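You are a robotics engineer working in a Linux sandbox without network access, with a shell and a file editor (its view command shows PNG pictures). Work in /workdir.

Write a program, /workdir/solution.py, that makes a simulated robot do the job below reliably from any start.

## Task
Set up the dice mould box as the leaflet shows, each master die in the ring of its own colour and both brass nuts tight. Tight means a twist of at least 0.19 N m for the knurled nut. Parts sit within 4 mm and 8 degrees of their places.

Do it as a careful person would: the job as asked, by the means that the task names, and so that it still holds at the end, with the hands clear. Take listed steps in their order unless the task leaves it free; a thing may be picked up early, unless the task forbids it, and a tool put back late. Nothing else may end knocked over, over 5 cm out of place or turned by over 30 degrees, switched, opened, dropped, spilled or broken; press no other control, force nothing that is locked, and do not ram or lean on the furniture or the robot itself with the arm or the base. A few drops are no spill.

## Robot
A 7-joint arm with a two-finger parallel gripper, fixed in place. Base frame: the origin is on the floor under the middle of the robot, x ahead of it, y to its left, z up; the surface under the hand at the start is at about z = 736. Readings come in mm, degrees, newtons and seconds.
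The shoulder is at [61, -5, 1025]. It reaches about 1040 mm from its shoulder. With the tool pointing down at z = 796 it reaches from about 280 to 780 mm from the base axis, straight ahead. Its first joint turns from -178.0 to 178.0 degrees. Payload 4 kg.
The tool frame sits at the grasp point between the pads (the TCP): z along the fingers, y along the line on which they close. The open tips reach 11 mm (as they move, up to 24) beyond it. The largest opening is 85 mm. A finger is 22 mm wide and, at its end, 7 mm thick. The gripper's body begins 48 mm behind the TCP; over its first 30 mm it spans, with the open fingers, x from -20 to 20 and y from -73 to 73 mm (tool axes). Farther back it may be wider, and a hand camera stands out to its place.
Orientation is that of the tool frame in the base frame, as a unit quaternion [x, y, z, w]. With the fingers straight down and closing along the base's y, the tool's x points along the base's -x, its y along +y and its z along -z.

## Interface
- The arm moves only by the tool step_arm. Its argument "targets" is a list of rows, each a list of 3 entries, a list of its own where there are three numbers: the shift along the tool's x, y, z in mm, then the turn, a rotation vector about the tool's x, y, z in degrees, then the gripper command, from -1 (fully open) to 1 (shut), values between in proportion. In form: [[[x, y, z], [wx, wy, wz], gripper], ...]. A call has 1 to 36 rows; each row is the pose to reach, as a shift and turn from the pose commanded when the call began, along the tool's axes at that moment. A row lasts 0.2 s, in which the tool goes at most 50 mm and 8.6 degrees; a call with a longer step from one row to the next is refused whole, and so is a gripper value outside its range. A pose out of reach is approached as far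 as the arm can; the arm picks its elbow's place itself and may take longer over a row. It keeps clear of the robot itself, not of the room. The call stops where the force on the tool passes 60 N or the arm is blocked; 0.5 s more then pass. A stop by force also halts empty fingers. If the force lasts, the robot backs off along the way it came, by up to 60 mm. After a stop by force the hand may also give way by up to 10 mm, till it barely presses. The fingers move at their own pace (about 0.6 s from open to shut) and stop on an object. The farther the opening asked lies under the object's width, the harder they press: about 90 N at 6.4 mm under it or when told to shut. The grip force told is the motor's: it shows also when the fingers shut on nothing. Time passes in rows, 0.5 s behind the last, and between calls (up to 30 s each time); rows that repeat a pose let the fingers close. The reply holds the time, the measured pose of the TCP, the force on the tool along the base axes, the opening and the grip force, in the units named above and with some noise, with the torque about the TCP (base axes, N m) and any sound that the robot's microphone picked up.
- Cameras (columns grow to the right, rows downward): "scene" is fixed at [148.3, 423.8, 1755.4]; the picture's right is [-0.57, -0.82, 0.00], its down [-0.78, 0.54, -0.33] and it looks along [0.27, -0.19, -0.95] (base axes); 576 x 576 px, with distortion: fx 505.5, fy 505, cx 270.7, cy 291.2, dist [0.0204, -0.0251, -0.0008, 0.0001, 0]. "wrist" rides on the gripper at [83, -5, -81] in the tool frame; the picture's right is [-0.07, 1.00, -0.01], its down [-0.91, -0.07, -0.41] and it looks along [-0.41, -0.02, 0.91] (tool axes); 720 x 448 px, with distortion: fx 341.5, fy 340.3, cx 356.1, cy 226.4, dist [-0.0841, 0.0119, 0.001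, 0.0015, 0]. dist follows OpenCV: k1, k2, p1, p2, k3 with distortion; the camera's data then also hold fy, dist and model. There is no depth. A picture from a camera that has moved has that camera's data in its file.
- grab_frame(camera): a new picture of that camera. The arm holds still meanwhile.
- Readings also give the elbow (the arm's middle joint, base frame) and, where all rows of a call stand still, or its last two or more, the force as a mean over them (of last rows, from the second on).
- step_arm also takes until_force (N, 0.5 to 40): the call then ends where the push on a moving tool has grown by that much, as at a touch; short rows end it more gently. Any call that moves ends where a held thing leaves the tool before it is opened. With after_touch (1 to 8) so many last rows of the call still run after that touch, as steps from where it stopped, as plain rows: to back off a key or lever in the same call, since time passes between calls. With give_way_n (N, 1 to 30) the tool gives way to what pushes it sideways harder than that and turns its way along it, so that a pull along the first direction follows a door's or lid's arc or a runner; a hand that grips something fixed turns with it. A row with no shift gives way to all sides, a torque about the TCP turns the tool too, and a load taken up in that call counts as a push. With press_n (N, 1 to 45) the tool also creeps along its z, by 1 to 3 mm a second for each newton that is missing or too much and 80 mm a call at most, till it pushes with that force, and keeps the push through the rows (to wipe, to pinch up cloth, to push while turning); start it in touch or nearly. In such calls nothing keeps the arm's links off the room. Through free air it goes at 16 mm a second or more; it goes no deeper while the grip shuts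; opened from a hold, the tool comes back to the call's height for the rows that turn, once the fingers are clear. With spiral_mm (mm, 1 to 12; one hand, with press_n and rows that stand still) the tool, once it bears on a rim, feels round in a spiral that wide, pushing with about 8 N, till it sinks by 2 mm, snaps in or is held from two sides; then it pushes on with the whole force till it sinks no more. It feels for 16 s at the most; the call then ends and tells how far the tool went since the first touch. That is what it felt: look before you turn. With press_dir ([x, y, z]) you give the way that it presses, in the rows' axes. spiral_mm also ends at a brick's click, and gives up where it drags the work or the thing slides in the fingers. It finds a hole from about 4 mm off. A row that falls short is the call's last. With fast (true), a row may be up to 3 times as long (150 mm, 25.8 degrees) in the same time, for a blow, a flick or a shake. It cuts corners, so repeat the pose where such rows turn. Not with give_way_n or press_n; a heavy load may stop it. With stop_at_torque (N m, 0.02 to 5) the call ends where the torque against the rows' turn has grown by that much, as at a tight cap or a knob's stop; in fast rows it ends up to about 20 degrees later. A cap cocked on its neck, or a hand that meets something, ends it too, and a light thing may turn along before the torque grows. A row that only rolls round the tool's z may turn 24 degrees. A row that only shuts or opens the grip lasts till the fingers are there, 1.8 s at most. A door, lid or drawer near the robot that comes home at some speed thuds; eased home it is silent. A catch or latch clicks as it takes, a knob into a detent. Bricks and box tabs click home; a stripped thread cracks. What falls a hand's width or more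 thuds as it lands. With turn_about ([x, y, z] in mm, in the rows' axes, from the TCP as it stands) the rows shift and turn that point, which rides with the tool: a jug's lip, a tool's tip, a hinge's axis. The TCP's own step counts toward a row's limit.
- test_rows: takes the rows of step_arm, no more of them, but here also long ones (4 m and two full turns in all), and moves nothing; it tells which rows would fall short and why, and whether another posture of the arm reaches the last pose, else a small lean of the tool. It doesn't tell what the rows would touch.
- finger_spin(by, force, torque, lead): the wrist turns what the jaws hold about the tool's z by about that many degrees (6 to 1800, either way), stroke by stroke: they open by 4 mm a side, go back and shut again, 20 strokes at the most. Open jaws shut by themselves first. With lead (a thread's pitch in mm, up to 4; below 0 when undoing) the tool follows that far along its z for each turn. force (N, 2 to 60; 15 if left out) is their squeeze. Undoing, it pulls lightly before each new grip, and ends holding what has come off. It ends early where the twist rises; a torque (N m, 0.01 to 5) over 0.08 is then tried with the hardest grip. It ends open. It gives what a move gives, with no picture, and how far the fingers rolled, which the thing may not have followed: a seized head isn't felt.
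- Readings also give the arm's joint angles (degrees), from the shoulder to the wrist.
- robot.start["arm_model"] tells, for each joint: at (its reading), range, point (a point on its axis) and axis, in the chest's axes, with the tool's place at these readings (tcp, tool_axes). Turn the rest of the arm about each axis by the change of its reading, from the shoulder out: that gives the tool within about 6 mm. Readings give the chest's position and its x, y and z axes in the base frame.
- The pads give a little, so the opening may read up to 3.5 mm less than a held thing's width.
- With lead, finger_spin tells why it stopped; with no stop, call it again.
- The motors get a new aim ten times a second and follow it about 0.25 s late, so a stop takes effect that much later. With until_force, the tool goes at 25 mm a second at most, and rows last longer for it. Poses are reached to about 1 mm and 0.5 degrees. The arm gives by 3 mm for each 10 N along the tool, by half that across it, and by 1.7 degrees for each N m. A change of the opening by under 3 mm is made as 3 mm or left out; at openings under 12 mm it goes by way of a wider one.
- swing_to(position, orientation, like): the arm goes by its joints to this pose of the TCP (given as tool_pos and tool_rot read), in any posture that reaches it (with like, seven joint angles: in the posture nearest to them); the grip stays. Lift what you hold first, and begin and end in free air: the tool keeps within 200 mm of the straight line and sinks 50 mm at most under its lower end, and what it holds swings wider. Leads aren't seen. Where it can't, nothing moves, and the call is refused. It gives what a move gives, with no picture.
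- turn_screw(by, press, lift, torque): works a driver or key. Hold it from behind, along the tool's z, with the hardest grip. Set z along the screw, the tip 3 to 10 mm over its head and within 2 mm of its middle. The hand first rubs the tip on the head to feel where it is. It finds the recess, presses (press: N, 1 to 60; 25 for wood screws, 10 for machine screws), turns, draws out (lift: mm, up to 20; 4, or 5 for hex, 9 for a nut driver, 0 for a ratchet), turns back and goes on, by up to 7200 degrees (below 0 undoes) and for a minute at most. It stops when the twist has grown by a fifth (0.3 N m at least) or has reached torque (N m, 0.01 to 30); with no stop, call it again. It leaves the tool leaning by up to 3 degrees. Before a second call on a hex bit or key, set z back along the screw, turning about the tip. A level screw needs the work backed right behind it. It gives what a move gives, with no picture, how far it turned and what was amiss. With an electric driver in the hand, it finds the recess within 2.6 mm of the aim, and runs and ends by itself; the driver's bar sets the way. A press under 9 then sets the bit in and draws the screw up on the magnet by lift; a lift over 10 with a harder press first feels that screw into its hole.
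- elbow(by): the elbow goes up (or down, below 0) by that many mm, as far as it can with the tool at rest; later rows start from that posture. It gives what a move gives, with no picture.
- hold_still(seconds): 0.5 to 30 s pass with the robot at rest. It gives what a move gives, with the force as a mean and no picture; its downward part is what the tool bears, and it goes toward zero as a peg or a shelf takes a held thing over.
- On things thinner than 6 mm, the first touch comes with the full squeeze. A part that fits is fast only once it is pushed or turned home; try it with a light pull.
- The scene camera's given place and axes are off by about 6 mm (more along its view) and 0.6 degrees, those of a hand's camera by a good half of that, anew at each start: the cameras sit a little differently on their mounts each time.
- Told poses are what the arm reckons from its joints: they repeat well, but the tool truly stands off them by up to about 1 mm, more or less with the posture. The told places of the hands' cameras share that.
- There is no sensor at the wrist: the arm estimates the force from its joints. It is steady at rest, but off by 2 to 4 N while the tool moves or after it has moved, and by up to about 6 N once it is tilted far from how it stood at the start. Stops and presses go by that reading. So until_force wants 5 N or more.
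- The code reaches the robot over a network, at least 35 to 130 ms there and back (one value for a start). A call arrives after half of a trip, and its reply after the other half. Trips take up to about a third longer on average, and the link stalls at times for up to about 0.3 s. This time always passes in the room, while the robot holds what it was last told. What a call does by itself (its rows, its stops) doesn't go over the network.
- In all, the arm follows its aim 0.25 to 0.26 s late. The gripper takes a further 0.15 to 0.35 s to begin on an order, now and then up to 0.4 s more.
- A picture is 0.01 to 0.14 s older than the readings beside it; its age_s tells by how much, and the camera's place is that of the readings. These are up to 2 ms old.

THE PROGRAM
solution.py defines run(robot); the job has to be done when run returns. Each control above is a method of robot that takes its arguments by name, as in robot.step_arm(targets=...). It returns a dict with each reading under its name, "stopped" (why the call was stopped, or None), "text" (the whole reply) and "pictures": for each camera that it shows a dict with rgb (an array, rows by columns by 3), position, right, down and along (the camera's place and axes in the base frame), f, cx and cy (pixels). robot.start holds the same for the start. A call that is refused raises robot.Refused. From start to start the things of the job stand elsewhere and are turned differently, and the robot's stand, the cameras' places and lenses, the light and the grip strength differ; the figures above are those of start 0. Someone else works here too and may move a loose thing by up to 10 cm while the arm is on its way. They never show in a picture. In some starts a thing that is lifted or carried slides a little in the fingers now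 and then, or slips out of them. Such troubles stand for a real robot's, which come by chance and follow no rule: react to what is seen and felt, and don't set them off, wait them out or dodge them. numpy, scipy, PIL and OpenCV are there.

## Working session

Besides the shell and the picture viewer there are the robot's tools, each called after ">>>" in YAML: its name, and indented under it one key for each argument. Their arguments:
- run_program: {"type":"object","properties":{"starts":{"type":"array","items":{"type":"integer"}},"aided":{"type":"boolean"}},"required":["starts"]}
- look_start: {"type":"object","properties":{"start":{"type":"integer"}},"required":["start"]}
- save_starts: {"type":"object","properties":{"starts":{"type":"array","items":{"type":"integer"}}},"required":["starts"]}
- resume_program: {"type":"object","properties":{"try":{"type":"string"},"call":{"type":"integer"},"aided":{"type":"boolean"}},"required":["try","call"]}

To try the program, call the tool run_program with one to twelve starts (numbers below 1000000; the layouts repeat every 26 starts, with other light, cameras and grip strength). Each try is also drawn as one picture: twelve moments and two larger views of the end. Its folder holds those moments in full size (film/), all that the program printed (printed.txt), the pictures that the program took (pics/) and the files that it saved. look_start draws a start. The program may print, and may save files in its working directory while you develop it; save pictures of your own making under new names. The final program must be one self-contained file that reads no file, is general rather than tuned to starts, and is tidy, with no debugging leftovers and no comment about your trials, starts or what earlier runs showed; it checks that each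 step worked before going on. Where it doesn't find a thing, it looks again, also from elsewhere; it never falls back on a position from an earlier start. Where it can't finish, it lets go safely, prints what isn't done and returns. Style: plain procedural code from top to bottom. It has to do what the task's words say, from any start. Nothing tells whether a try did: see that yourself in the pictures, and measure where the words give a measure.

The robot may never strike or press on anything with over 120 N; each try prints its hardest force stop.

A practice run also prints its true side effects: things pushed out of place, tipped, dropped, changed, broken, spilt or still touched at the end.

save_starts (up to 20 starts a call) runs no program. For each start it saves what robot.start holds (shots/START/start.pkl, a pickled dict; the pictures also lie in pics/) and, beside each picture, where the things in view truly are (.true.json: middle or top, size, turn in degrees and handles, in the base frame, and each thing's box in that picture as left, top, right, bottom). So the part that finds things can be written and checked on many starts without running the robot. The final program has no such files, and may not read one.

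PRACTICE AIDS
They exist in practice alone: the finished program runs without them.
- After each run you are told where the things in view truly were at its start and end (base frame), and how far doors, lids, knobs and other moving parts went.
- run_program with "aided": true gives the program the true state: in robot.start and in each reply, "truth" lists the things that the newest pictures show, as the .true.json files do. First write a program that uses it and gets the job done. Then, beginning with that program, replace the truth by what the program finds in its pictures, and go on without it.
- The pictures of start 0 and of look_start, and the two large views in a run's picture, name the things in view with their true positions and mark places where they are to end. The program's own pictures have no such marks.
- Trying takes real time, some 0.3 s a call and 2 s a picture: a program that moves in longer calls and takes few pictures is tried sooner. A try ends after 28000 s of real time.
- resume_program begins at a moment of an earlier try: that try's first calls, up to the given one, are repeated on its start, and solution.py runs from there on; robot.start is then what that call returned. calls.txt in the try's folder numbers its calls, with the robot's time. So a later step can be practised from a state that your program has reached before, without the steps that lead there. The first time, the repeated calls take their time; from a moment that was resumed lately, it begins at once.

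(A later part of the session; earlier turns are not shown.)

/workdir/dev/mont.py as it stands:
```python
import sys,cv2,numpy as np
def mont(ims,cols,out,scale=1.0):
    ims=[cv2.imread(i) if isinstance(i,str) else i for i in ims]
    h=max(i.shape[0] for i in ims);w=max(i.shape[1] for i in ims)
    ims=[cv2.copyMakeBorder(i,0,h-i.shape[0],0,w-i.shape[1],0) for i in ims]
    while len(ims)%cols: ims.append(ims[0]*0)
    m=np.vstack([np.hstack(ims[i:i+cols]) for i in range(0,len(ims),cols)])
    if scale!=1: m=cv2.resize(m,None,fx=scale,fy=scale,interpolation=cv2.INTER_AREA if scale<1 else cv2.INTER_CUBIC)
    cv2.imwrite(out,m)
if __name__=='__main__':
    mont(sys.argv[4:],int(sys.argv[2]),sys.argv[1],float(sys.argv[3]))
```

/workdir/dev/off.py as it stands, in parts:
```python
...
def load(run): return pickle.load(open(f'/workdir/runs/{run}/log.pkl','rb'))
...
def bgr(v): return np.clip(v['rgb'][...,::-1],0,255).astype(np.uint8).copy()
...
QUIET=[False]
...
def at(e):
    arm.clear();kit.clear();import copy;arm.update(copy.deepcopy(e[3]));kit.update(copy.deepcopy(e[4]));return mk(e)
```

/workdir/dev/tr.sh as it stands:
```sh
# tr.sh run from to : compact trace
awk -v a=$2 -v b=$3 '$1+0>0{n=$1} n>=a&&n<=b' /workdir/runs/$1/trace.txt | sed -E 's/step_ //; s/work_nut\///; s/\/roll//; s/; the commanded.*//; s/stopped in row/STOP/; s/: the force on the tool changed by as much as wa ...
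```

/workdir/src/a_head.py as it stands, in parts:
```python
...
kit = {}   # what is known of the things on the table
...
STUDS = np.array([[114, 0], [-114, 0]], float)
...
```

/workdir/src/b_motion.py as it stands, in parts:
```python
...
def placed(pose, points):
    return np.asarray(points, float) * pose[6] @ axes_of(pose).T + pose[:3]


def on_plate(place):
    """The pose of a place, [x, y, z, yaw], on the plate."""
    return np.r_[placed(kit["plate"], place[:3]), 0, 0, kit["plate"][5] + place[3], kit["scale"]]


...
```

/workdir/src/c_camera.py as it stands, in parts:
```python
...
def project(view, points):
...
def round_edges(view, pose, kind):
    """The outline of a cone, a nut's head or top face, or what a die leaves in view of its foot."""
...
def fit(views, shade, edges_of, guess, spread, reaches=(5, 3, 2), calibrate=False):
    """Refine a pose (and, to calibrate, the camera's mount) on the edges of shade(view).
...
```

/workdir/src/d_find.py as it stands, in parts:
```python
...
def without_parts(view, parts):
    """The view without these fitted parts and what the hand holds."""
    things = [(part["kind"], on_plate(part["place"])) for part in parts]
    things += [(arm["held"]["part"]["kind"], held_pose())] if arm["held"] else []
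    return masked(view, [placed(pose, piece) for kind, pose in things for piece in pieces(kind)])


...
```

```bash
cd /workdir && f() { sh dev/tr.sh $1 $2 $3 190 | sed -E 's/ T [-0-9.]+ [-0-9.]+ [-0-9.]+//'; }; f 020_start102 33 47; echo; f 020_start106 80 91;  f 020_start106 106 165 | grep -v "examine\|look_at"
```

```text
33 PIC 14 survey/find_frame/find_slab/look_at
# frame [767.56 130.84 749.65   0.     0.    98.68   0.93] 0.9935897435897436
# kit [582.93 119.48 758.96  -0.11   0.04 273.88   0.93] [ 1.33 -0.71  3.34 -0.16  0.06  0.05] ['purple', 'blue', 'pink', 'green', 'yellow', 'orange', 'red'] 
#  orange [643.04 300.51] 1.96 
#  yellow [497.58 445.59] 1.95 
#  nut [421.78 259.24] 1.95 
#  cone [402.76 110.19] 1.92 
#  nut [579.17 329.25] 1.91 
#  blue [539.79 487.73] 1.91 
#  green [502.78 271.54] 1.88 
#  pink [755.73 434.58] 1.86 
#  cone [642.75 431.35] 1.84 
#  cone [478.88 594.72] 1.81 
#  red [717.96 502.35] 1.80 
#  cone [818.55 431.87] 1.77 
#  purple [454.17 215.28] 1.77 
#  long wall [ 650.63 -147.91] 1.00 
#  long wall [ 689.83 -145.6 ] 1.00 
#  short wall [ 572.23 -152.55] 1.00 
#  short wall [ 611.43 -150.23] 1.00 
#  frame [767.56 130.84] 1.00
##  fitting the purple die 64.7
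# plan purple 21 2.9 0 [602.9  87.1 753.3] 363.9 [28.65  0.    0.  ]
34 take/set_jaws  p 731.5 122.2 997.2 h 10.6 24.1 0.0 F 0.1 0.2 -0.6 w 31.7 0.0
35 swing take  p 454.3 215.6 887.7 h 28.9 -0.1 0.1 F 0.5 -0.5 -0.4 w 31.7 0.1
36 take  p 453.4 215.2 822.9 h 28.8 -0.3 0.1 F -0.2 -1.4 -0.4 w 31.7 0.0
37 PIC 15 take
# locate purple [452.73 215.56 742.11   0.     0.     0.  ] moved [-1.44  0.28] fit [0.66 0.28] agree 0.63 share 0.81
38 take  p 453.0 215.9 809.2 h 28.8 -0.3 0.1 F -0.1 -1.0 1.2 w 31.7 0.0
39 take {'uf': 9} p 453.0 215.6 772.7 h 28.8 -0.3 0.1 F 1.1 -1.1 1.2 w 31.7 0.1
40 take/set_jaws  p 452.9 215.6 772.9 h 28.8 -0.3 0.1 F 1.1 -1.0 1.1 w 20.2 54.2
41 PIC 16 take
42 take  p 452.8 216.1 793.4 h 28.8 -0.1 0.1 F 1.2 -1.4 0.2 w 20.2 54.3
43   p 452.7 215.6 887.9 h 28.8 -0.3 0.1 F -0.3 -0.8 0.3 w 20.2 54.2
44 swing   p 603.0 86.6 886.9 h 4.1 0.0 0.0 F 0.6 0.2 0.9 w 20.2 54.2
45   p 603.2 87.2 853.3 h 4.1 0.0 0.0 F 0.6 -1.5 0.8 w 20.2 54.4
46  {'uf': 9} p 602.8 87.0 809.9 h 3.7 0.0 0.0 F 0.4 -0.4 0.3 w 14.4 0.0 STOP 10: the held thing left the tool
# SETBACK fitting the purple die it slipped out of the fingers
47 let_go/set_jaws  p 602.8 86.9 809.9 h 3.7 0.0 0.0 F 0.5 -0.5 0.2 w 18.0 0.0

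80 take  p 308.3 -531.9 871.3 h -106.7 0.1 0.1 F 0.0 0.7 -1.3 w 32.0 0.2
81 swing take  p 536.8 -251.4 876.3 h -27.7 0.1 0.2 F 0.2 0.3 0.1 w 32.0 0.0
82 take  p 537.4 -251.7 812.1 h -27.8 0.1 0.1 F 1.5 -0.1 -0.7 w 32.0 0.0
83 PIC 23 take
# locate pink [ 534.58 -252.02  731.31    0.      0.      0.  ] moved [-2.43 -0.49] fit [ 0.37 -0.49] agree 0.73 share 1.00
84 take  p 534.3 -252.5 798.4 h -27.8 0.1 0.1 F 1.0 0.2 0.0 w 32.0 0.0
85 take {'uf': 9} p 534.5 -252.2 762.3 h -27.8 0.1 0.1 F 0.5 0.4 0.6 w 32.0 0.1
86 take/set_jaws  p 534.4 -252.3 762.4 h -27.8 0.1 0.1 F 0.4 0.5 0.7 w 20.8 50.0
87 PIC 24 take
88 take  p 534.1 -252.5 782.3 h -27.8 0.1 0.1 F -0.1 1.6 -1.5 w 20.8 50.5
89   p 534.4 -252.5 877.0 h -27.8 0.1 0.1 F -0.1 1.3 -0.7 w 20.8 49.8
90 swing   p 337.4 -511.3 876.4 h -106.6 -0.1 -0.1 F 0.6 0.5 0.0 w 14.4 0.1 heard: thud stopped: the held thing left the tool
# SETBACK fitting the pink die it slipped out of the fingers
91 let_go/set_jaws  p 337.4 -511.2 876.3 h -106.6 -0.1 -0.1 F 0.5 0.5 0.0 w 18.2 0.0
106 PIC 31 choose/survey/look_round
107 swing choose/survey/look_round  p 24.2 -615.4 1069.5 h -96.5 43.6 -0.1 F 0.7 -0.1 0.0 w 18.2 0.1
108 PIC 32 choose/survey/look_round
# locate pink [ -21.37 -389.95  741.88    0.     96.37   54.4 ] moved [-11.49  -8.84] fit [0.8  0.06] agree 0.68 share 1.00
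# plan pink 0 inf 
# plan pink 5 1.4 0.0 [ -14.3 -400.8  731.3] -100.5 [-125.6    0.     0. ]
111 rearrange/take/set_jaws  p 3.7 -416.1 896.7 h -100.2 4.7 0.2 F 0.8 -1.3 -0.9 w 31.7 0.1
112 swing rearrange/take  p -17.7 -384.5 876.6 h -125.7 -0.2 -0.1 F 0.1 0.8 0.1 w 31.7 0.1
113 rearrange/take  p -17.8 -384.5 810.4 h -125.6 -0.2 0.0 F -0.3 -0.1 -0.7 w 31.7 0.1
114 PIC 34 rearrange/take
# locate pink [ -21.33 -389.81  742.19    0.     96.96   54.58] moved [0.03 0.14] fit [-0.67  0.14] agree 0.81 share 1.00
115 rearrange/take  p -17.5 -384.3 797.1 h -125.6 -0.2 -0.1 F 0.6 0.0 0.6 w 31.7 0.0
116 rearrange/take {'uf': 9} p -17.5 -384.6 760.9 h -125.7 -0.1 -0.1 F 0.7 -0.8 -0.1 w 31.7 0.1
117 rearrange/take/set_jaws  p -17.5 -384.4 760.8 h -125.7 -0.2 -0.1 F 0.6 -0.8 -0.1 w 20.5 49.2
118 PIC 35 rearrange/take
119 rearrange/take  p -17.7 -384.7 781.1 h -125.3 -0.1 -0.1 F 0.2 -0.1 -1.6 w 20.5 49.6
120 rearrange/set_down  p -17.6 -384.2 876.8 h -125.3 -0.1 -0.1 F 0.9 1.4 -0.4 w 20.5 48.8
121 swing rearrange/set_down  p -13.0 -394.1 876.2 h -100.7 -0.1 -0.1 F 0.7 0.0 -0.5 w 20.5 49.3
122 rearrange/set_down  p -13.1 -394.2 782.0 h -100.7 -0.1 -0.1 F -0.3 0.1 0.5 w 20.5 49.6
123 rearrange/set_down {'uf': 5} p -13.4 -394.3 759.9 h -100.7 -0.1 -0.1 F 0.3 -1.1 -0.3 w 20.5 49.3
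124 rearrange/set_down/release/set_jaws  p -13.5 -394.3 759.9 h -100.7 -0.1 -0.1 F 0.4 -1.1 -0.2 w 28.2 0.2
125 rearrange/set_down/release  p -13.1 -394.1 814.9 h -100.7 -0.0 0.0 F -1.1 0.4 -1.1 w 28.2 0.1
# locate pink [ -13.16 -392.42  731.29    0.      0.      0.  ] moved [ -2.32 -11.52] fit [-0.22 -1.72] agree 0.68 share 0.65
# plan pink 21 3.5 0 [ 335.9 -511.9  742.7] 253.0 [-100.57    0.      0.  ]
129 take/set_jaws  p 2.8 -415.7 886.2 h -100.6 4.6 0.1 F 0.1 0.5 -1.6 w 32.0 0.0
130 swing take  p -13.9 -392.0 876.4 h -100.6 -0.0 0.0 F -0.4 0.7 -0.3 w 32.0 0.1
131 take  p -12.6 -392.3 811.9 h -100.6 -0.2 0.0 F -0.5 0.1 -0.7 w 32.0 0.1
132 PIC 37 take
# locate pink [ -13.31 -392.08  731.29    0.      0.      0.  ] moved [-0.15  0.34] fit [-0.85 -0.36] agree 0.80 share 0.62
133 take  p -12.8 -391.5 797.8 h -100.6 -0.2 0.0 F -1.7 0.8 -0.1 w 32.0 0.1
134 take {'uf': 9} p -13.2 -392.5 762.3 h -100.6 -0.2 0.0 F -0.1 0.7 -0.1 w 32.0 0.0
135 take/set_jaws  p -13.2 -392.6 762.3 h -100.6 -0.2 0.0 F 0.0 0.6 -0.2 w 20.5 59.8
136 PIC 38 take
137 take  p -12.9 -392.1 782.0 h -100.6 -0.2 0.0 F -0.8 -0.1 -0.7 w 20.5 60.3
138   p -13.5 -391.9 876.9 h -100.6 -0.2 0.0 F -0.8 0.9 -1.3 w 20.5 60.0
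139 swing   p 13.9 -417.6 878.0 h -100.9 0.1 -0.2 F 2.9 -0.1 -0.7 w 14.4 0.1 heard: thud stopped: the held thing left the tool
# SETBACK fitting the pink die it slipped out of the fingers
140 let_go/set_jaws  p 9.9 -416.7 878.1 h -101.3 -0.0 -0.2 F -0.7 -0.5 -1.8 w 18.2 0.0
141 let_go  p 9.8 -416.4 898.0 h -101.3 0.1 -0.1 F -0.1 0.1 -0.3 w 18.2 0.1
# locate pink [  33.49 -491.26  740.97    0.     82.65  299.84] moved [-8.13 11.87] fit [0.   0.45] agree 0.66 share 0.61
# plan pink 1 14.4 67.7 [  35.7 -490.8  731.3] -122.8 [-60.16 -15.     0.  ]
154 rearrange/take/set_jaws  p 60.2 -535.4 896.2 h -91.9 4.7 -0.1 F 1.3 0.6 -0.5 w 31.4 0.0
155 swing rearrange/take  p 49.6 -519.5 876.0 h -60.2 -15.0 -0.1 F 0.4 -0.2 -0.1 w 31.7 0.0
156 rearrange/take  p 49.7 -519.3 807.8 h -60.2 -15.1 -0.2 F -0.2 0.1 0.6 w 31.7 0.0
157 PIC 43 rearrange/take
# locate pink [  33.77 -491.1   740.86    0.     82.99  296.22] moved [0.29 0.16] fit [-0.41  1.56] agree 0.73 share 0.94
158 rearrange/take  p 47.0 -516.9 794.5 h -63.6 -15.1 -0.1 F 0.9 1.4 -0.8 w 31.7 0.1
159 rearrange/take {'uf': 9} p 42.1 -508.2 759.7 h -63.6 -15.1 -0.1 F -0.3 -0.3 0.2 w 31.7 0.1
160 rearrange/take/set_jaws  p 42.3 -508.2 759.8 h -63.5 -15.0 -0.0 F -0.8 -0.3 0.0 w 20.5 63.0
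161 PIC 44 rearrange/take
162 rearrange/take  p 42.7 -509.3 780.4 h -63.5 -14.9 0.0 F 0.4 0.1 -0.3 w 20.5 63.4
163 rearrange/set_down  p 42.4 -508.8 877.1 h -63.5 -15.0 -0.0 F -0.3 1.5 -1.0 w 20.5 62.7
# SETBACK fitting the pink die the arm did not get there
164 let_go  p 42.4 -509.0 896.7 h -63.5 -15.0 -0.0 F 0.1 0.5 -0.7 w 20.5 63.2
165 swing let_go/set_down  p 34.7 -510.4 876.1 h -93.0 -15.0 -0.1 F 0.7 0.2 -0.2 w 20.5 63.3
```

```bash
cd /workdir && f() { sh dev/tr.sh $1 $2 $3 190 | sed -E 's/ T [-0-9.]+ [-0-9.]+ [-0-9.]+//'; }; f 020_start108 52 125 | grep -v "examine\|look_at\|look_round\|set_jaws" ; grep "^# plan\|^# locate" runs/020_start108/trace.txt | tail -12 | cut -c1-130;  grep "^# plan\|^# locate" runs/020_start106/trace.txt | tail -8 | cut -c1-130
```

```text
52  {'uf': 9} p 574.8 103.4 814.3 h 9.3 -0.2 0.1 F -1.6 0.3 2.2 w 22.4 25.1
53 PIC 17 
# hold [-0.01 -0.04  1.76] 0.82
# plate [ 0.05 -0.03  0.56 -0.  ] 0.97
54   p 574.8 103.3 810.4 h 9.3 -0.1 0.1 F -1.1 1.8 2.4 w 22.4 25.3
55 push_home {'uf': 7} p 575.0 103.9 802.0 h 9.3 -0.2 0.1 F -1.0 0.4 2.7 w 22.4 24.9
56 push_home {'uf': 7} p 575.1 103.4 791.9 h 9.3 -0.1 0.1 F -0.4 -1.4 3.0 w 22.4 25.3 STOP 12
# short -0.3 [-0.13 -0.14]
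58 release  p 574.8 103.2 847.1 h 9.3 -0.1 0.1 F -1.3 -0.4 0.0 w 29.1 0.1
59 PIC 18 
# plate [-0.14  0.23  0.32  0.01] 0.98
# stands 0.68
##  fitting the blue die 100.8
# plan blue 21 3.9 0 [569.4 140.5 760.5] 429.3 [57.4  0.   0. ]
61 take  p 575.0 103.0 893.3 h 9.3 -0.1 0.1 F -0.7 2.1 2.5 w 34.0 0.1
62 swing take  p 433.5 585.3 892.4 h 57.2 -0.1 0.1 F -0.6 -0.3 1.3 w 34.0 0.0
63 take  p 433.6 585.2 830.8 h 57.2 -0.1 0.1 F -0.9 1.3 1.4 w 34.0 0.2
64 PIC 19 take
# locate blue [434.21 583.99 748.12   0.     0.     0.  ] moved [ 0.07 -1.02] fit [0.77 0.38] agree 0.85 share 0.82
65 take  p 434.5 584.0 816.4 h 57.1 -0.1 0.1 F -1.4 -2.4 1.9 w 34.0 0.0
66 take {'uf': 9} p 434.2 584.2 780.2 h 57.2 -0.1 0.1 F -2.2 -2.6 1.3 w 34.0 0.0
68 PIC 20 take
69 take  p 434.0 583.7 800.6 h 57.2 0.1 0.1 F -0.6 -1.7 1.0 w 22.4 25.8
70   p 434.1 583.4 894.0 h 57.2 -0.1 0.1 F -3.3 -0.1 -0.4 w 22.4 25.2
71 swing   p 568.8 140.0 893.0 h 69.1 -0.1 -0.1 F 0.0 -1.5 1.5 w 22.4 25.8
72   p 569.5 140.7 862.5 h 69.1 -0.1 -0.1 F 0.0 0.2 2.1 w 22.4 25.4
73  {'uf': 9} p 569.4 140.8 814.8 h 69.1 -0.1 -0.1 F 0.3 -0.5 2.6 w 22.4 26.0
74 PIC 21 
# hold [-0.07  0.04 -2.21] 0.89
# plate [ 0.17 -0.28  0.25 -0.01] 0.97
75   p 569.4 140.8 810.9 h 69.1 -0.0 -0.2 F -0.4 0.3 1.5 w 22.4 26.3
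76 push_home {'uf': 7} p 569.5 140.9 802.6 h 69.1 -0.0 -0.2 F -2.0 -0.5 1.0 w 22.4 25.5
77 push_home {'uf': 7} p 569.6 140.1 795.7 h 69.1 -0.1 -0.1 F -0.5 -0.1 2.8 w 22.4 25.7 STOP 10
# short 3.1 [ 0.02 -0.24]
78 push_home {'press_n': 16} p 569.6 140.1 795.7 h 69.1 0.0 0.0 F -4.8 -1.4 15.2 w 22.4 25.8
79 push_home {'uf': 7} p 569.6 140.0 795.7 h 69.1 0.0 0.0 F -4.8 -1.2 15.2 w 22.4 26.2
80 push_home {'uf': 7} p 569.6 140.1 795.7 h 69.1 -0.0 -0.2 F -0.3 -0.1 1.9 w 22.4 26.3 STOP 5
# short 3.1 [0. 0.]
81 push_home {'press_n': 16} p 569.6 140.0 795.7 h 69.1 0.0 0.0 F -5.1 -1.5 16.1 w 22.4 25.7
82 push_home {'uf': 7} p 569.6 140.0 795.7 h 69.1 0.0 0.0 F -5.1 -1.5 16.0 w 22.4 26.3
83 push_home {'uf': 7} p 569.6 140.1 795.7 h 69.1 -0.1 -0.1 F -0.5 0.9 2.8 w 22.4 26.2 STOP 5
# short 3.1 [0.  0.1]
84 push_home {'press_n': 16} p 569.6 140.0 795.7 h 69.1 -0.0 -0.2 F -5.1 -0.5 16.5 w 22.4 26.0
# SETBACK fitting the blue die it did not go into its seat
85 let_go  p 569.8 140.2 808.2 h 69.1 -0.0 -0.2 F -0.3 -1.1 1.1 w 22.4 25.7
86 let_go/set_down  p 569.2 140.3 886.3 h 69.1 -0.0 -0.2 F -0.4 -1.0 2.4 w 22.4 25.5
87 swing let_go/set_down  p 442.2 534.6 892.5 h 58.7 0.3 -0.3 F -2.6 0.7 0.4 w 16.4 0.0 heard: thud stopped: the held thing left the tool
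# locate blue [435.11 506.08 760.     0.    89.15 226.25] moved [15.15 12.28] fit [ 0.18 -0.14] agree 0.84 share 0.61
# plan blue 0 inf 
# plan blue 4 1.1 0.0 [432.9 503.4 748.1] 53.5 [46.25  0.    0.  ]
113 swing rearrange/take  p 429.7 500.3 892.9 h 46.3 -0.0 -0.3 F -1.1 -0.4 3.4 w 33.5 0.1
114 rearrange/take  p 429.9 500.6 830.2 h 46.4 -0.0 -0.3 F -0.2 0.2 1.1 w 33.5 0.1
115 PIC 33 rearrange/take
# locate blue [434.99 505.37 759.89   0.    98.59 225.45] moved [-0.12 -0.7 ] fit [-0.82 -0.7 ] agree 0.72 share 1.00
116 rearrange/take  p 429.8 500.2 816.6 h 45.3 0.1 -0.2 F -0.3 -1.0 1.6 w 33.5 0.2
117 rearrange/take {'uf': 9} p 429.9 500.0 780.2 h 45.4 -0.1 -0.1 F -0.7 1.4 1.6 w 33.5 0.2
119 PIC 34 rearrange/take
120 rearrange/take  p 430.4 500.5 800.9 h 45.4 0.1 -0.2 F -1.3 -0.5 0.6 w 22.4 25.6
121 rearrange/set_down  p 429.6 499.7 893.4 h 45.4 -0.2 -0.2 F -0.3 0.3 -0.3 w 22.4 25.2
122 swing rearrange/set_down  p 428.5 497.5 892.8 h 53.6 0.0 -0.3 F -1.9 -0.4 1.4 w 22.4 25.6
123 rearrange/set_down  p 428.7 497.7 799.9 h 53.6 0.0 -0.3 F -2.3 -1.7 2.0 w 22.4 25.5
124 rearrange/set_down {'uf': 5} p 428.4 497.3 780.4 h 53.6 0.1 -0.1 F -2.2 -2.0 5.2 w 22.4 25.5
# locate blue [432.88 504.25 759.59   0.    88.18 234.76] moved [12.76 18.65] fit [ 0.88 -0.72] agree 0.82 share 0.75
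# plan blue 0 inf 
# plan blue 4 1.0 0.0 [432.9 503.4 748.1] 53.5 [54.76  0.    0.  ]
# locate blue [432.95 503.17 759.71   0.    98.52 233.5 ] moved [ 0.07 -1.08] fit [-0.63 -1.08] agree 0.77 share 0.97
# locate blue [433.16 504.32 759.69   0.    88.15 234.46] moved [12.95 18.9 ] fit [ 1.06 -1.17] agree 0.82 share 0.74
# plan blue 0 inf 
# plan blue 4 1.0 0.0 [432.9 503.4 748.1] 53.5 [54.46  0.    0.  ]
# locate blue [432.99 503.48 759.89   0.    98.03 233.9 ] moved [-0.17 -0.84] fit [-0.17 -0.84] agree 0.77 share 0.95
# locate blue [432.65 504.6  759.91   0.    88.06 233.87] moved [13.16 18.68] fit [-1.1   0.66] agree 0.82 share 0.76
# plan blue 0 inf 
# plan blue 4 1.0 0.0 [432.9 503.4 748.1] 53.5 [53.87  0.    0.  ]
# locate blue [432.54 503.89 759.94   0.    97.89 233.42] moved [-0.11 -0.71] fit [-0.81 -0.71] agree 0.77 share 0.94
# locate pink [  35.42 -491.18  741.44    0.     94.48  267.07] moved [ 0.75 20.3 ] fit [-0.68 -0.04] agree 0.64 share 0.73
# plan pink 0 inf 
# plan pink 4 1.0 0.0 [  35.7 -490.8  731.3] -92.8 [-92.93   0.     0.  ]
# locate pink [  35.75 -490.45  740.72    0.     86.87  267.6 ] moved [0.33 0.73] fit [0.33 0.03] agree 0.77 share 0.95
# locate pink [  35.25 -491.42  742.17    0.     93.99  267.16] moved [ 0.81 19.78] fit [-0.63  0.14] agree 0.65 share 0.76
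# plan pink 0 inf 
# plan pink 4 1.0 0.0 [  35.7 -490.8  731.3] -92.8 [-92.84   0.     0.  ]
# locate pink [  35.46 -491.04  741.4     0.     86.71  267.2 ] moved [0.2  0.38] fit [0.2  0.38] agree 0.77 share 0.97
```

```bash
cd /workdir && sh dev/tr.sh 020_start102 622 702 | grep -v "wind_back/open\|wind_back  \|^#" | awk '{ $2=substr($2,1,12); print }' | sed -E 's/ p [-0-9.]+ [-0-9.]+ / z /; s/: the torque.*//' | cut -c1-120 | awk 'NR<36 || NR>58'
```

```text
622 reach_nut/se z 973.9 h 25.7 24.0 0.0 F 1.4 -0.8 -0.9 T 0.03 0.18 -0.11 w 33.8 0.0
623 swing reach_nut z 887.4 h 168.6 0.0 0.2 F 1.9 0.0 1.0 T -0.02 0.16 -0.11 w 33.8 0.1
624 reach_nut z 872.5 h 168.6 0.0 0.2 F 1.4 -0.4 1.2 T 0.06 0.12 -0.13 w 33.8 0.1
625 reach_nut {'uf': 9} z 846.9 h 168.6 0.0 0.2 F 0.0 -0.6 0.6 T 0.14 -0.06 -0.18 w 33.8 0.1
626 grip_nut/set z 846.8 h 168.6 0.0 0.2 F 0.4 -0.9 0.7 T 0.15 -0.05 -0.2 w 23.0 93.0
627 run_down {'sat': 0.35} z 846.0 h -119.3 0.0 0.2 F -0.2 -1.3 -0.3 T -0.06 0.25 -0.11 w 23.0 92.2
630 run_down/win z 846.1 h 168.6 -0.1 0.1 F 2.2 -0.8 -0.1 T 0.13 0.22 -0.1 w 25.2 92.3
631 run_down {'sat': 0.35} z 845.3 h -119.2 -0.5 0.1 F 1.4 1.3 0.5 T 0.13 0.12 -0.23 w 25.2 92.3
634 run_down/win z 845.2 h 168.6 -0.1 0.2 F 1.3 0.7 0.3 T 0.0 0.17 -0.08 w 23.8 92.6
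635 run_down {'sat': 0.35} z 844.5 h -119.5 -0.2 0.0 F 0.7 -1.3 0.2 T 0.22 0.36 -0.14 w 23.8 92.4
638 run_down/win z 844.3 h 168.8 -0.1 0.2 F 1.2 -0.3 0.9 T -0.05 0.07 -0.1 w 25.2 92.6
639 run_down {'sat': 0.35} z 843.5 h -119.5 -0.1 -0.1 F -0.9 -0.4 0.3 T -0.09 0.14 -0.11 w 25.2 92.7
642 run_down/win z 843.6 h 168.9 0.0 0.1 F 0.5 0.2 0.3 T 0.03 0.12 -0.14 w 23.8 92.3
643 run_down {'sat': 0.35} z 843.2 h 22.1 -0.1 -0.2 F 1.6 0.6 0.3 T -0.08 0.04 -0.34 w 23.0 92.6 STOP 8
644 tighten z 843.2 h 22.8 -0.0 -0.4 F -1.1 -1.1 14.7 T -0.22 0.3 -0.12 w 23.0 92.9
645 tighten {'sat': 0.28} z 843.0 h 21.4 0.3 -0.2 F 1.3 -0.3 0.5 T 0.01 -0.03 -0.37 w 23.0 92.5 STOP 2
646 tighten z 843.0 h 21.8 0.4 -0.2 F -3.3 -2.5 15.3 T -0.09 0.23 -0.24 w 23.0 92.9
647 tighten/bear z 842.9 h 20.3 0.6 -0.2 F -3.6 -2.7 15.2 T -0.16 0.1 0.14 w 23.0 93.2
648 tighten/bear z 842.9 h 18.1 0.6 -0.2 F -3.6 -3.7 15.3 T -0.09 0.2 0.38 w 23.8 92.5
649 tighten/bear z 842.9 h 15.5 0.5 -0.4 F -3.6 -3.8 15.4 T -0.18 0.02 0.33 w 23.8 92.7
650 tighten/bear z 842.8 h 13.2 0.6 -0.3 F -2.4 -3.4 14.5 T -0.08 0.19 0.29 w 23.8 92.6
651 tighten/bear z 842.8 h 10.9 0.5 -0.4 F -2.4 -3.1 14.6 T -0.07 0.2 0.22 w 23.8 92.6
652 tighten/bear z 842.8 h 8.4 0.5 -0.4 F -2.3 -3.6 14.3 T -0.09 0.4 0.48 w 23.8 93.1
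653 tighten/bear z 842.8 h 5.8 0.3 -0.4 F -2.3 -3.9 15.2 T 0.01 0.34 0.37 w 23.8 92.7
654 tighten/bear z 842.8 h 3.4 0.4 -0.4 F -2.8 -4.2 16.7 T 0.1 0.37 0.32 w 23.8 92.5
655 tighten/bear z 842.8 h 1.1 0.3 -0.3 F -3.0 -3.7 14.9 T -0.08 0.18 0.41 w 23.8 92.7
656 tighten z 842.8 h 0.3 0.5 -0.5 F 1.7 -1.2 0.3 T 0.01 0.17 0.14 w 23.8 92.2
657 open_round_n z 842.9 h -0.5 0.3 -0.5 F 1.3 -0.3 0.4 T 0.01 0.17 -0.21 w 34.6 0.5
658 PIC 129 work_nut
659 work_nut z 898.3 h -0.5 0.3 -0.5 F 1.6 -0.5 0.1 T 0.11 0.07 -0.11 w 34.6 0.1
660 swing reach_nut/look_at z 974.4 h 0.9 24.1 -0.3 F 2.7 0.1 -0.2 T -0.06 0.32 -0.1 w 34.6 0.0
661 PIC 130 reach_nut/look_at
662 reach_nut/se z 974.0 h 0.9 24.0 -0.2 F 2.8 0.2 -0.3 T -0.07 0.33 -0.13 w 34.6 0.0
663 swing reach_nut z 887.0 h 146.2 0.0 -0.3 F 0.7 -0.3 0.4 T 0.06 0.17 -0.14 w 34.6 0.1
664 reach_nut z 866.5 h 146.2 -0.1 -0.1 F 0.6 0.4 0.4 T 0.14 0.06 -0.23 w 34.6 0.1
688 tighten/bear z 839.9 h 109.4 -0.9 -0.1 F -3.5 -1.3 16.3 T -0.04 0.31 0.15 w 23.0 92.8
689 tighten/bear z 839.8 h 107.0 -0.7 0.1 F -5.5 -1.2 17.5 T -0.08 0.34 0.06 w 23.0 92.9
690 tighten z 839.8 h 106.6 -0.8 0.1 F 2.6 -0.9 0.6 T -0.17 0.34 -0.05 w 23.0 92.4
691 tighten z 839.8 h 106.5 -0.7 -0.0 F -6.5 -0.2 19.0 T -0.05 0.28 0.08 w 23.0 92.5
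692 tighten {'sat': 0.28} z 839.8 h 105.2 -0.7 -0.0 F 0.7 0.4 1.7 T 0.05 -0.15 -0.41 w 23.0 92.4 STOP 2
693 tighten z 839.8 h 105.8 -0.7 0.1 F -2.4 0.2 15.9 T 0.0 0.51 -0.13 w 23.0 93.2
694 tighten/bear z 839.7 h 104.1 -0.6 0.2 F -3.7 -0.9 15.6 T -0.06 0.17 0.06 w 23.0 92.7
695 tighten/bear z 839.6 h 101.8 -0.6 0.3 F -3.5 -0.7 16.1 T 0.0 0.46 0.2 w 23.8 93.4
696 tighten/bear z 839.6 h 99.2 -0.5 0.3 F -3.3 -0.8 15.0 T 0.15 0.26 0.27 w 23.8 92.5
697 tighten/bear z 839.5 h 96.9 -0.6 0.2 F -5.3 -0.4 17.0 T 0.01 0.18 0.3 w 23.8 92.8
698 tighten/bear z 839.5 h 94.6 -0.5 0.1 F -5.5 -0.6 18.0 T 0.04 0.43 0.38 w 23.8 92.7
699 tighten/bear z 839.5 h 92.3 -0.4 0.2 F -6.2 -0.5 19.1 T -0.05 0.25 0.51 w 23.8 92.9
700 tighten/bear z 839.4 h 89.6 -0.4 0.1 F -5.2 -0.5 17.5 T -0.04 0.18 0.5 w 23.8 92.7
701 tighten z 839.4 h 88.9 -0.4 0.1 F -0.8 -0.1 1.3 T 0.0 -0.29 0.18 w 23.8 92.7
702 open_round_n z 839.4 h 88.4 -0.6 0.5 F 1.8 -0.5 1.0 T -0.04 0.21 -0.15 w 34.6 0.1
```

```bash
cd /workdir && grep "# rack\|# wood" runs/020_start104/trace.txt | head -5;  grep "PIC.*find_walls" runs/020_start104/trace.txt; grep -A18 "^# kit" runs/020_start109/trace.txt | grep "nut\|yellow"; grep "PIC.*work_nut" runs/020_start102/trace.txt; cd dev; cat > t6.py <<'E'
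from off import *
ims=[]
L=load('020_start104');ims+=[bgr(at(L[13]))];i=[i for i,e in enumerate(L) if e[5] in (379,380,381)];ims+=[bgr(at(L[i[0]]))]
L=load('020_start102');ims+=[bgr(at(e)) for e in L[-4:]]
mont(ims,3,'/workdir/m1.png',.7)
E
python3 t6.py
```

```text
# rack [582.86 -70.58 751.2    0.     0.    96.55   0.93] 0.5913978494623656
# wood [33.83 34.95 33.89  0.09]
# rack [ 0.   -0.03 -0.03  0.    0.   -0.07  0.  ] 0.04597701149425287
# rack [-0.02  0.2  -0.09  0.    0.   -0.18  0.  ] 0.0449438202247191
36 PIC 13 survey/find_walls/find_slab/look_at
# kit [566.76 192.98 750.4    0.06  -0.08 289.11   0.93] [ 2.95  2.47 -0.42 -0.3  -0.15  0.04] ['purple', 'blue', 'pink', 'green', 'yellow', 'orange', 'red'] 
#  nut [439.47 523.79] 1.94 
#  nut [562.81 489.48] 1.88 
#  nut [777.3  388.81] 1.84 
586 PIC 126 work_nut/reach_nut/look_at
618 PIC 127 work_nut
621 PIC 128 work_nut/reach_nut/look_at
658 PIC 129 work_nut
661 PIC 130 work_nut/reach_nut/look_at
703 PIC 131 work_nut
```

View /workdir/m1.png

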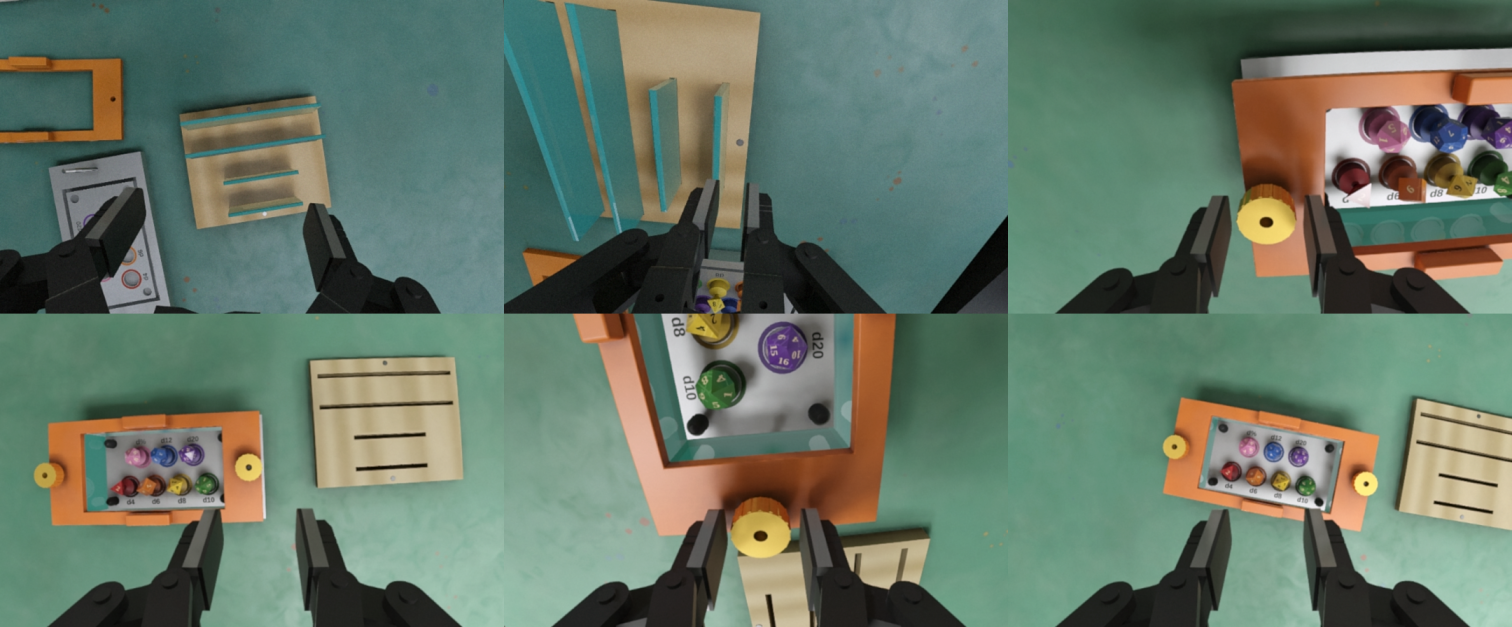

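```bash
cd /workdir/dev; cat > t7.py <<'E'
from off import *
QUIET[0]=True
for r in sys.argv[1:]:
    L=load(r);print(r)
    for i,e in enumerate(L):
        if sum(p['kind']=='nut' for p in e[4].get('fitted',[]))<2 or e[3]['held']: continue
        v=at(e);out=[]
        for st in STUDS:
            poses=[on_plate([*st,h,0]) for h in (54,58,62)]
            uv=project(v,placed(poses[1],[[0,0,19]]))[0]
            if not(25<uv[0]<695 and 25<uv[1]<425): out.append('     -    ');continue
            best=max((fit([v],lambda v:v['rgb'][...,1]-v['rgb'][...,2]*.6,lambda v,p:round_edges(v,p,'nut'),p,[.4,.4,4,0,0,0,0],(8,4,2)) for p in poses),key=lambda x:x[1])
            out.append('%.1f (%.2f)'%((best[0][2]-kit['plate'][2])/kit['scale'],best[1]))
        f,s=fit([without_parts(v,[p for p in kit['fitted'] if p['kind']=='nut'])],warmth,frame_edges,on_plate([0,0,54,0]),[.5,.5,3,1,3,1,0],(6,3,2))
        print(i,e[5],e[0][-20:].ljust(20),*out,'frame z %.1f pitch %.1f (%.2f)'%((f[2]-kit['plate'][2])/kit['scale'],f[4],s),'yaw %.1f'%kit['plate'][5])
E
python3 t7.py 020_start102 020_start105 019_start3; cd ..; sh dev/tr.sh 020_start102 586 617 | grep "run_down {\|grip_nut" | awk '{ $2=substr($2,1,12); print }' | sed -E 's/ p [-0-9.]+ [-0-9.]+ / z /; s/: the torque.*//' | cut -c1-120
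```

```text
020_start102
125 584                           -     59.2 (1.00) frame z 52.9 pitch -0.3 (0.94) yaw 272.9
126 586 ut/reach_nut/look_at 59.7 (1.00) 59.4 (1.00) frame z 53.6 pitch -0.4 (0.97) yaw 272.9
127 618 work_nut             53.0 (0.90)      -     frame z 55.1 pitch 1.5 (0.86) yaw 272.9
128 621 ut/reach_nut/look_at 54.7 (1.00) 59.0 (1.00) frame z 56.0 pitch 1.1 (0.97) yaw 272.9
129 658 work_nut                  -     55.2 (0.93) frame z 53.9 pitch 0.5 (0.82) yaw 272.8
130 661 ut/reach_nut/look_at 56.2 (1.00) 55.8 (1.00) frame z 54.0 pitch 0.2 (0.96) yaw 272.8
131 703 work_nut             53.4 (0.94)      -     frame z 55.3 pitch 1.0 (0.83) yaw 272.5
132 706 look_at              54.0 (1.00) 54.1 (1.00) frame z 54.3 pitch 0.3 (0.79) yaw 272.5
020_start105
114 541                           -     58.7 (1.00) frame z 53.6 pitch -0.4 (0.85) yaw 203.6
115 543 ut/reach_nut/look_at 61.3 (0.97)      -     frame z 52.6 pitch -0.3 (0.90) yaw 203.5
116 575 work_nut             52.9 (0.93)      -     frame z 53.9 pitch 0.5 (0.93) yaw 203.4
117 578 ut/reach_nut/look_at      -     58.4 (0.90) frame z 56.4 pitch -0.5 (1.00) yaw 203.4
118 621 work_nut                  -     53.5 (0.93) frame z 53.3 pitch -0.1 (0.72) yaw 203.5
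119 624 ut/reach_nut/look_at 62.3 (0.61)      -     frame z 52.7 pitch -0.3 (0.96) yaw 203.5
120 638 work_nut             52.4 (0.78)      -     frame z 52.2 pitch -0.5 (0.68) yaw 203.0
121 641 look_at              54.4 (1.00) 51.1 (0.97) frame z 53.2 pitch -0.4 (1.00) yaw 203.0
019_start3
16 90                           -     60.6 (0.95) frame z 53.3 pitch -0.3 (0.95) yaw 278.3
17 92 look_at                   -     59.0 (1.00) frame z 54.4 pitch -0.4 (0.99) yaw 278.4
18 94 ut/reach_nut/look_at 58.5 (1.00) 60.7 (1.00) frame z 53.5 pitch -0.3 (0.99) yaw 278.4
19 118 work_nut             56.2 (0.90)      -     frame z 53.4 pitch 0.2 (0.83) yaw 278.4
20 121 ut/reach_nut/look_at 57.2 (1.00) 60.9 (1.00) frame z 53.7 pitch 0.1 (0.99) yaw 278.4
21 198 work_nut                  -     53.9 (0.90) frame z 56.0 pitch -1.1 (0.75) yaw 278.4
22 201 ut/reach_nut/look_at 55.7 (1.00) 54.5 (1.00) frame z 54.3 pitch -0.7 (0.99) yaw 278.4
23 244 work_nut             53.2 (0.93)      -     frame z 53.7 pitch 0.2 (0.88) yaw 278.3
24 247 ut/reach_nut/look_at 54.6 (1.00) 56.1 (1.00) frame z 53.6 pitch 0.1 (0.99) yaw 278.3
25 286 work_nut                  -     53.1 (0.90) frame z 54.2 pitch -0.6 (0.90) yaw 278.3
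26 289 ut/reach_nut/look_at 54.3 (1.00) 54.3 (1.00) frame z 53.4 pitch -0.3 (0.99) yaw 278.3
27 302 work_nut             53.7 (0.72)      -     frame z 54.1 pitch 0.6 (0.86) yaw 278.3
28 305 look_at              54.7 (1.00) 51.1 (1.00) frame z 53.3 pitch -0.2 (0.97) yaw 278.3
591 grip_nut/set z 846.6 h 145.8 -0.0 -0.1 F 1.7 -1.2 2.0 T 0.06 0.21 -0.48 w 24.1 92.4
592 run_down {'sat': 0.35} z 845.7 h -141.8 0.0 -0.1 F 1.2 -0.9 -0.1 T 0.01 0.19 -0.18 w 23.8 93.0
595 run_down/win z 846.1 h 146.1 0.1 0.2 F 0.2 0.5 1.3 T -0.09 0.1 -0.12 w 25.2 92.1
596 run_down {'sat': 0.35} z 845.4 h -141.9 -0.0 0.1 F -0.8 -1.2 2.3 T 0.13 0.08 -0.18 w 25.2 92.7
599 run_down/win z 844.7 h 146.2 -0.1 0.1 F 2.1 -0.1 0.2 T -0.07 0.27 -0.22 w 23.8 92.8
600 run_down {'sat': 0.35} z 844.0 h -141.9 -0.1 0.1 F -0.5 -2.1 -0.1 T 0.13 0.15 -0.15 w 23.0 92.8
603 run_down/win z 843.7 h 146.3 -0.1 0.0 F 1.9 -0.6 0.7 T 0.07 0.28 -0.19 w 25.2 93.0
604 run_down {'sat': 0.35} z 843.1 h -141.9 -0.3 0.1 F 0.8 -1.8 1.0 T 0.24 0.09 -0.28 w 25.2 93.1
607 run_down/win z 843.5 h 146.3 -0.1 0.1 F 1.2 -1.3 0.0 T 0.02 0.29 -0.18 w 23.8 93.3
608 run_down {'sat': 0.35} z 842.7 h -141.9 -0.4 -0.0 F 0.3 -1.6 0.0 T 0.15 0.16 -0.12 w 23.8 93.0
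611 run_down/win z 842.8 h 146.4 -0.1 0.1 F 1.0 -1.2 0.2 T 0.18 0.21 -0.02 w 25.2 92.9
612 run_down {'sat': 0.35} z 842.1 h -141.8 -0.3 0.2 F 1.0 -1.4 0.0 T 0.16 0.25 -0.28 w 25.2 92.8
615 run_down/win z 842.0 h 146.3 -0.3 -0.0 F 1.0 -2.0 1.9 T -0.1 0.25 -0.21 w 23.8 92.8
616 run_down {'sat': 0.35} z 841.4 h -141.9 -0.4 -0.0 F -0.4 -0.6 0.3 T 0.34 0.1 -0.08 w 23.0 92.7
```

```bash
cd /workdir; sh dev/tr.sh 020_start102 495 503 | grep -v PIC; sh dev/tr.sh 020_start102 515 527 | grep -v PIC;  sh dev/tr.sh 020_start105 454 462 | grep -v PIC; python3 - <<'E'
import json
for n in (102,105,108):
    T=json.load(open(f'/workdir/shots/{n}/pics/000_scene.true.json'))['things']
    print(n,[(t['name'][:9],t['size']) for t in T if t['name'][:3] in('mou','sho','lon','twe','reg')][::1][:9])
print(T[0],T[7],T[12])
E
```

```text
495  {'uf': 9} p 589.4 42.6 878.3 h 2.7 0.1 -0.1 F 0.9 -0.3 0.0 T -0.01 0.14 -0.02 w 4.3 89.4
# plate [ 0.2  -0.13 -0.17  0.05] 0.89
497   p 589.5 42.7 874.3 h 2.7 0.2 -0.1 F 1.4 -0.5 -0.4 T 0.03 0.25 -0.15 w 4.3 88.6
498 push_home {'uf': 7} p 589.5 42.5 823.1 h 2.7 0.1 -0.1 F 1.3 0.4 0.3 T -0.02 0.09 -0.26 w 4.3 89.4
499 push_home {'uf': 7} p 589.9 42.7 809.4 h 2.7 0.1 -0.1 F 1.4 -0.1 0.4 T -0.09 0.18 -0.08 w 4.3 89.3 STOP 15
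# short -0.4 [0.23 0.17]
500 release/set_jaws  p 589.9 42.7 809.4 h 2.7 0.1 -0.1 F 1.3 -0.1 -0.3 T -0.09 0.16 -0.11 w 10.8 0.0
501 release  p 589.1 42.5 864.5 h 2.7 0.1 -0.1 F 1.2 -0.2 -0.7 T 0.0 0.12 -0.18 w 10.8 0.0
# plate [-0.11 -0.11 -0.06 -0.  ] 0.96
##  fitting a short wall 844.9
# plan short wall 40 4.9 0 [563.1 210.2 749.7] 362.9 [-86.62   0.     0.  ]
503 take/set_jaws  p 589.3 42.5 864.3 h 2.7 0.1 -0.1 F 1.2 -0.3 -0.6 T 0.02 0.13 -0.16 w 15.8 0.0
515   p 580.3 211.2 879.6 h 2.7 0.1 0.1 F 1.5 0.1 0.0 T 0.0 0.22 -0.19 w 4.3 89.7
516  {'uf': 9} p 580.2 211.1 878.1 h 2.7 0.1 0.1 F 1.6 0.1 -0.4 T -0.03 0.21 -0.12 w 4.3 89.2
# plate [ 0.66 -0.31  0.2   0.  ] 0.87
518   p 581.1 210.8 873.4 h 2.7 0.1 0.1 F 0.8 -0.4 0.3 T -0.11 0.18 -0.13 w 4.3 89.1
519 push_home {'uf': 7} p 580.5 210.7 823.0 h 2.7 -0.2 0.1 F -1.2 0.3 0.7 T -0.14 0.18 -0.01 w 4.3 88.5
520 push_home {'uf': 7} p 580.3 210.8 814.2 h 2.8 -0.3 0.2 F -0.2 -1.6 0.7 T 0.04 0.28 -0.13 w 4.3 89.5 STOP 13
# short 4.6 [-0.95 -0.02]
521 push_home {'press_n': 16} p 581.3 210.9 812.8 h 2.9 -1.3 -0.1 F -2.4 -3.2 14.8 T 0.03 1.1 -0.11 w 4.3 89.3
522 push_home {'uf': 7} p 581.3 210.9 812.8 h 2.9 -1.3 -0.1 F -2.4 -3.1 14.9 T 0.02 1.09 -0.14 w 4.3 89.1
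523 push_home {'uf': 7} p 582.2 211.1 810.8 h 2.7 -0.5 -0.0 F 1.1 -0.9 -0.3 T 0.04 0.17 -0.2 w 4.3 89.7 STOP 6
# short 1.2 [0.9 0.2]
524 release/set_jaws  p 579.7 210.8 809.7 h 2.8 0.2 -0.2 F 0.8 -0.2 0.0 T 0.15 0.07 -0.1 w 10.8 0.0
525 release  p 579.9 210.6 865.1 h 2.8 0.2 -0.2 F 0.6 -0.4 0.9 T 0.1 0.04 -0.18 w 10.8 0.1
# plate [ 0.02  0.08  0.12 -0.04] 0.95
##  fitting a frame 877.8
# plan frame 19 4.2 0 [568.2 125.6 802. ] 452.9 [98.68  0.    0.  ]
527 take/set_jaws  p 580.0 210.7 864.8 h 2.8 -0.1 0.3 F 0.9 -0.6 0.6 T 0.13 0.17 -0.2 w 22.0 0.4
454  {'uf': 9} p 421.3 -101.2 868.7 h -66.3 0.1 -0.1 F -0.1 -0.4 0.2 T 0.08 -0.11 0.09 w 4.7 70.1
# plate [-0.75  0.7  -0.16  0.  ] 0.99
456   p 421.0 -100.6 864.6 h -66.3 0.1 -0.1 F 0.8 0.6 0.2 T -0.02 0.09 0.05 w 4.7 70.0
457 push_home {'uf': 7} p 420.7 -100.0 812.8 h -66.2 -0.3 0.0 F -1.2 2.9 1.2 T 0.08 0.18 0.05 w 4.7 70.3
458 push_home {'uf': 7} p 420.5 -100.1 801.5 h -66.2 -0.6 -0.1 F -1.3 0.7 -0.2 T 0.13 0.0 0.01 w 4.7 70.7 STOP 13
# short 2.9 [-0.41  0.89]
459 push_home {'press_n': 16} p 421.4 -100.9 800.3 h -66.3 -1.6 0.1 F -2.6 -1.1 15.2 T 0.91 0.6 0.1 w 4.7 70.3
460 release/set_jaws  p 421.3 -100.8 800.3 h -66.3 -1.7 0.1 F 0.6 0.7 -1.2 T -0.13 0.15 0.12 w 12.0 0.1
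461 release  p 419.8 -99.4 848.5 h -66.3 -0.0 -0.3 F 1.8 -0.4 -3.2 T 0.06 0.16 0.07 w 12.0 0.1
# plate [-0.11  0.06 -0.26 -0.01] 0.95
##  fitting a short wall 746.5
# plan short wall 36 5.2 0 [573.1 -15.2 737.8] 293.7 [-85.29   0.     0.  ]
102 [('mould pla', [238.0, 126.0, 78.0]), ('twelve-si', [20.0, 20.0, 39.0]), ('twenty-si', [20.0, 20.0, 40.0]), ('register ', [11.0, 11.0, 20.0]), ('register ', [11.0, 11.0, 20.0]), ('register ', [11.0, 11.0, 20.0]), ('register ', [11.0, 11.0, 20.0]), ('short mou', [92.0, 5.0, 52.0]), ('short mou', [92.0, 5.0, 52.0])]
105 [('mould pla', [245.0, 130.0, 80.0]), ('twelve-si', [21.0, 21.0, 40.0]), ('twenty-si', [21.0, 21.0, 41.0]), ('register ', [11.0, 11.0, 21.0]), ('register ', [11.0, 11.0, 21.0]), ('register ', [11.0, 11.0, 21.0]), ('register ', [11.0, 11.0, 21.0]), ('short mou', [95.0, 5.0, 54.0]), ('short mou', [95.0, 5.0, 54.0])]
108 [('mould pla', [263.0, 140.0, 86.0]), ('twelve-si', [23.0, 23.0, 43.0]), ('twenty-si', [23.0, 23.0, 44.0]), ('register ', [12.0, 12.0, 23.0]), ('register ', [12.0, 12.0, 23.0]), ('register ', [12.0, 12.0, 23.0]), ('register ', [12.0, 12.0, 23.0]), ('short mou', [102.0, 5.0, 58.0]), ('short mou', [102.0, 5.0, 58.0])]
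{'name': 'mould plate', 'centre': [550.0, 137.0, 791.0], 'size': [263.0, 140.0, 86.0], 'yaw': -81.0, 'tilt': 0, 'foot_top_z': [748.0, 835.0], 'box': [247, 248, 409, 391]} {'name': 'twenty-sided master die', 'centre': [484.0, 532.0, 770.0], 'size': [23.0, 23.0, 44.0], 'yaw': 66.0, 'tilt': 0, 'foot_top_z': [748.0, 792.0], 'box': [137, 444, 154, 462]} {'name': 'short mould wall', 'centre': [517.0, -142.0, 781.0], 'size': [102.0, 5.0, 58.0], 'yaw': -86.0, 'tilt': 0, 'foot_top_z': [752.0, 810.0], 'box': [444, 238, 495, 278]}
```

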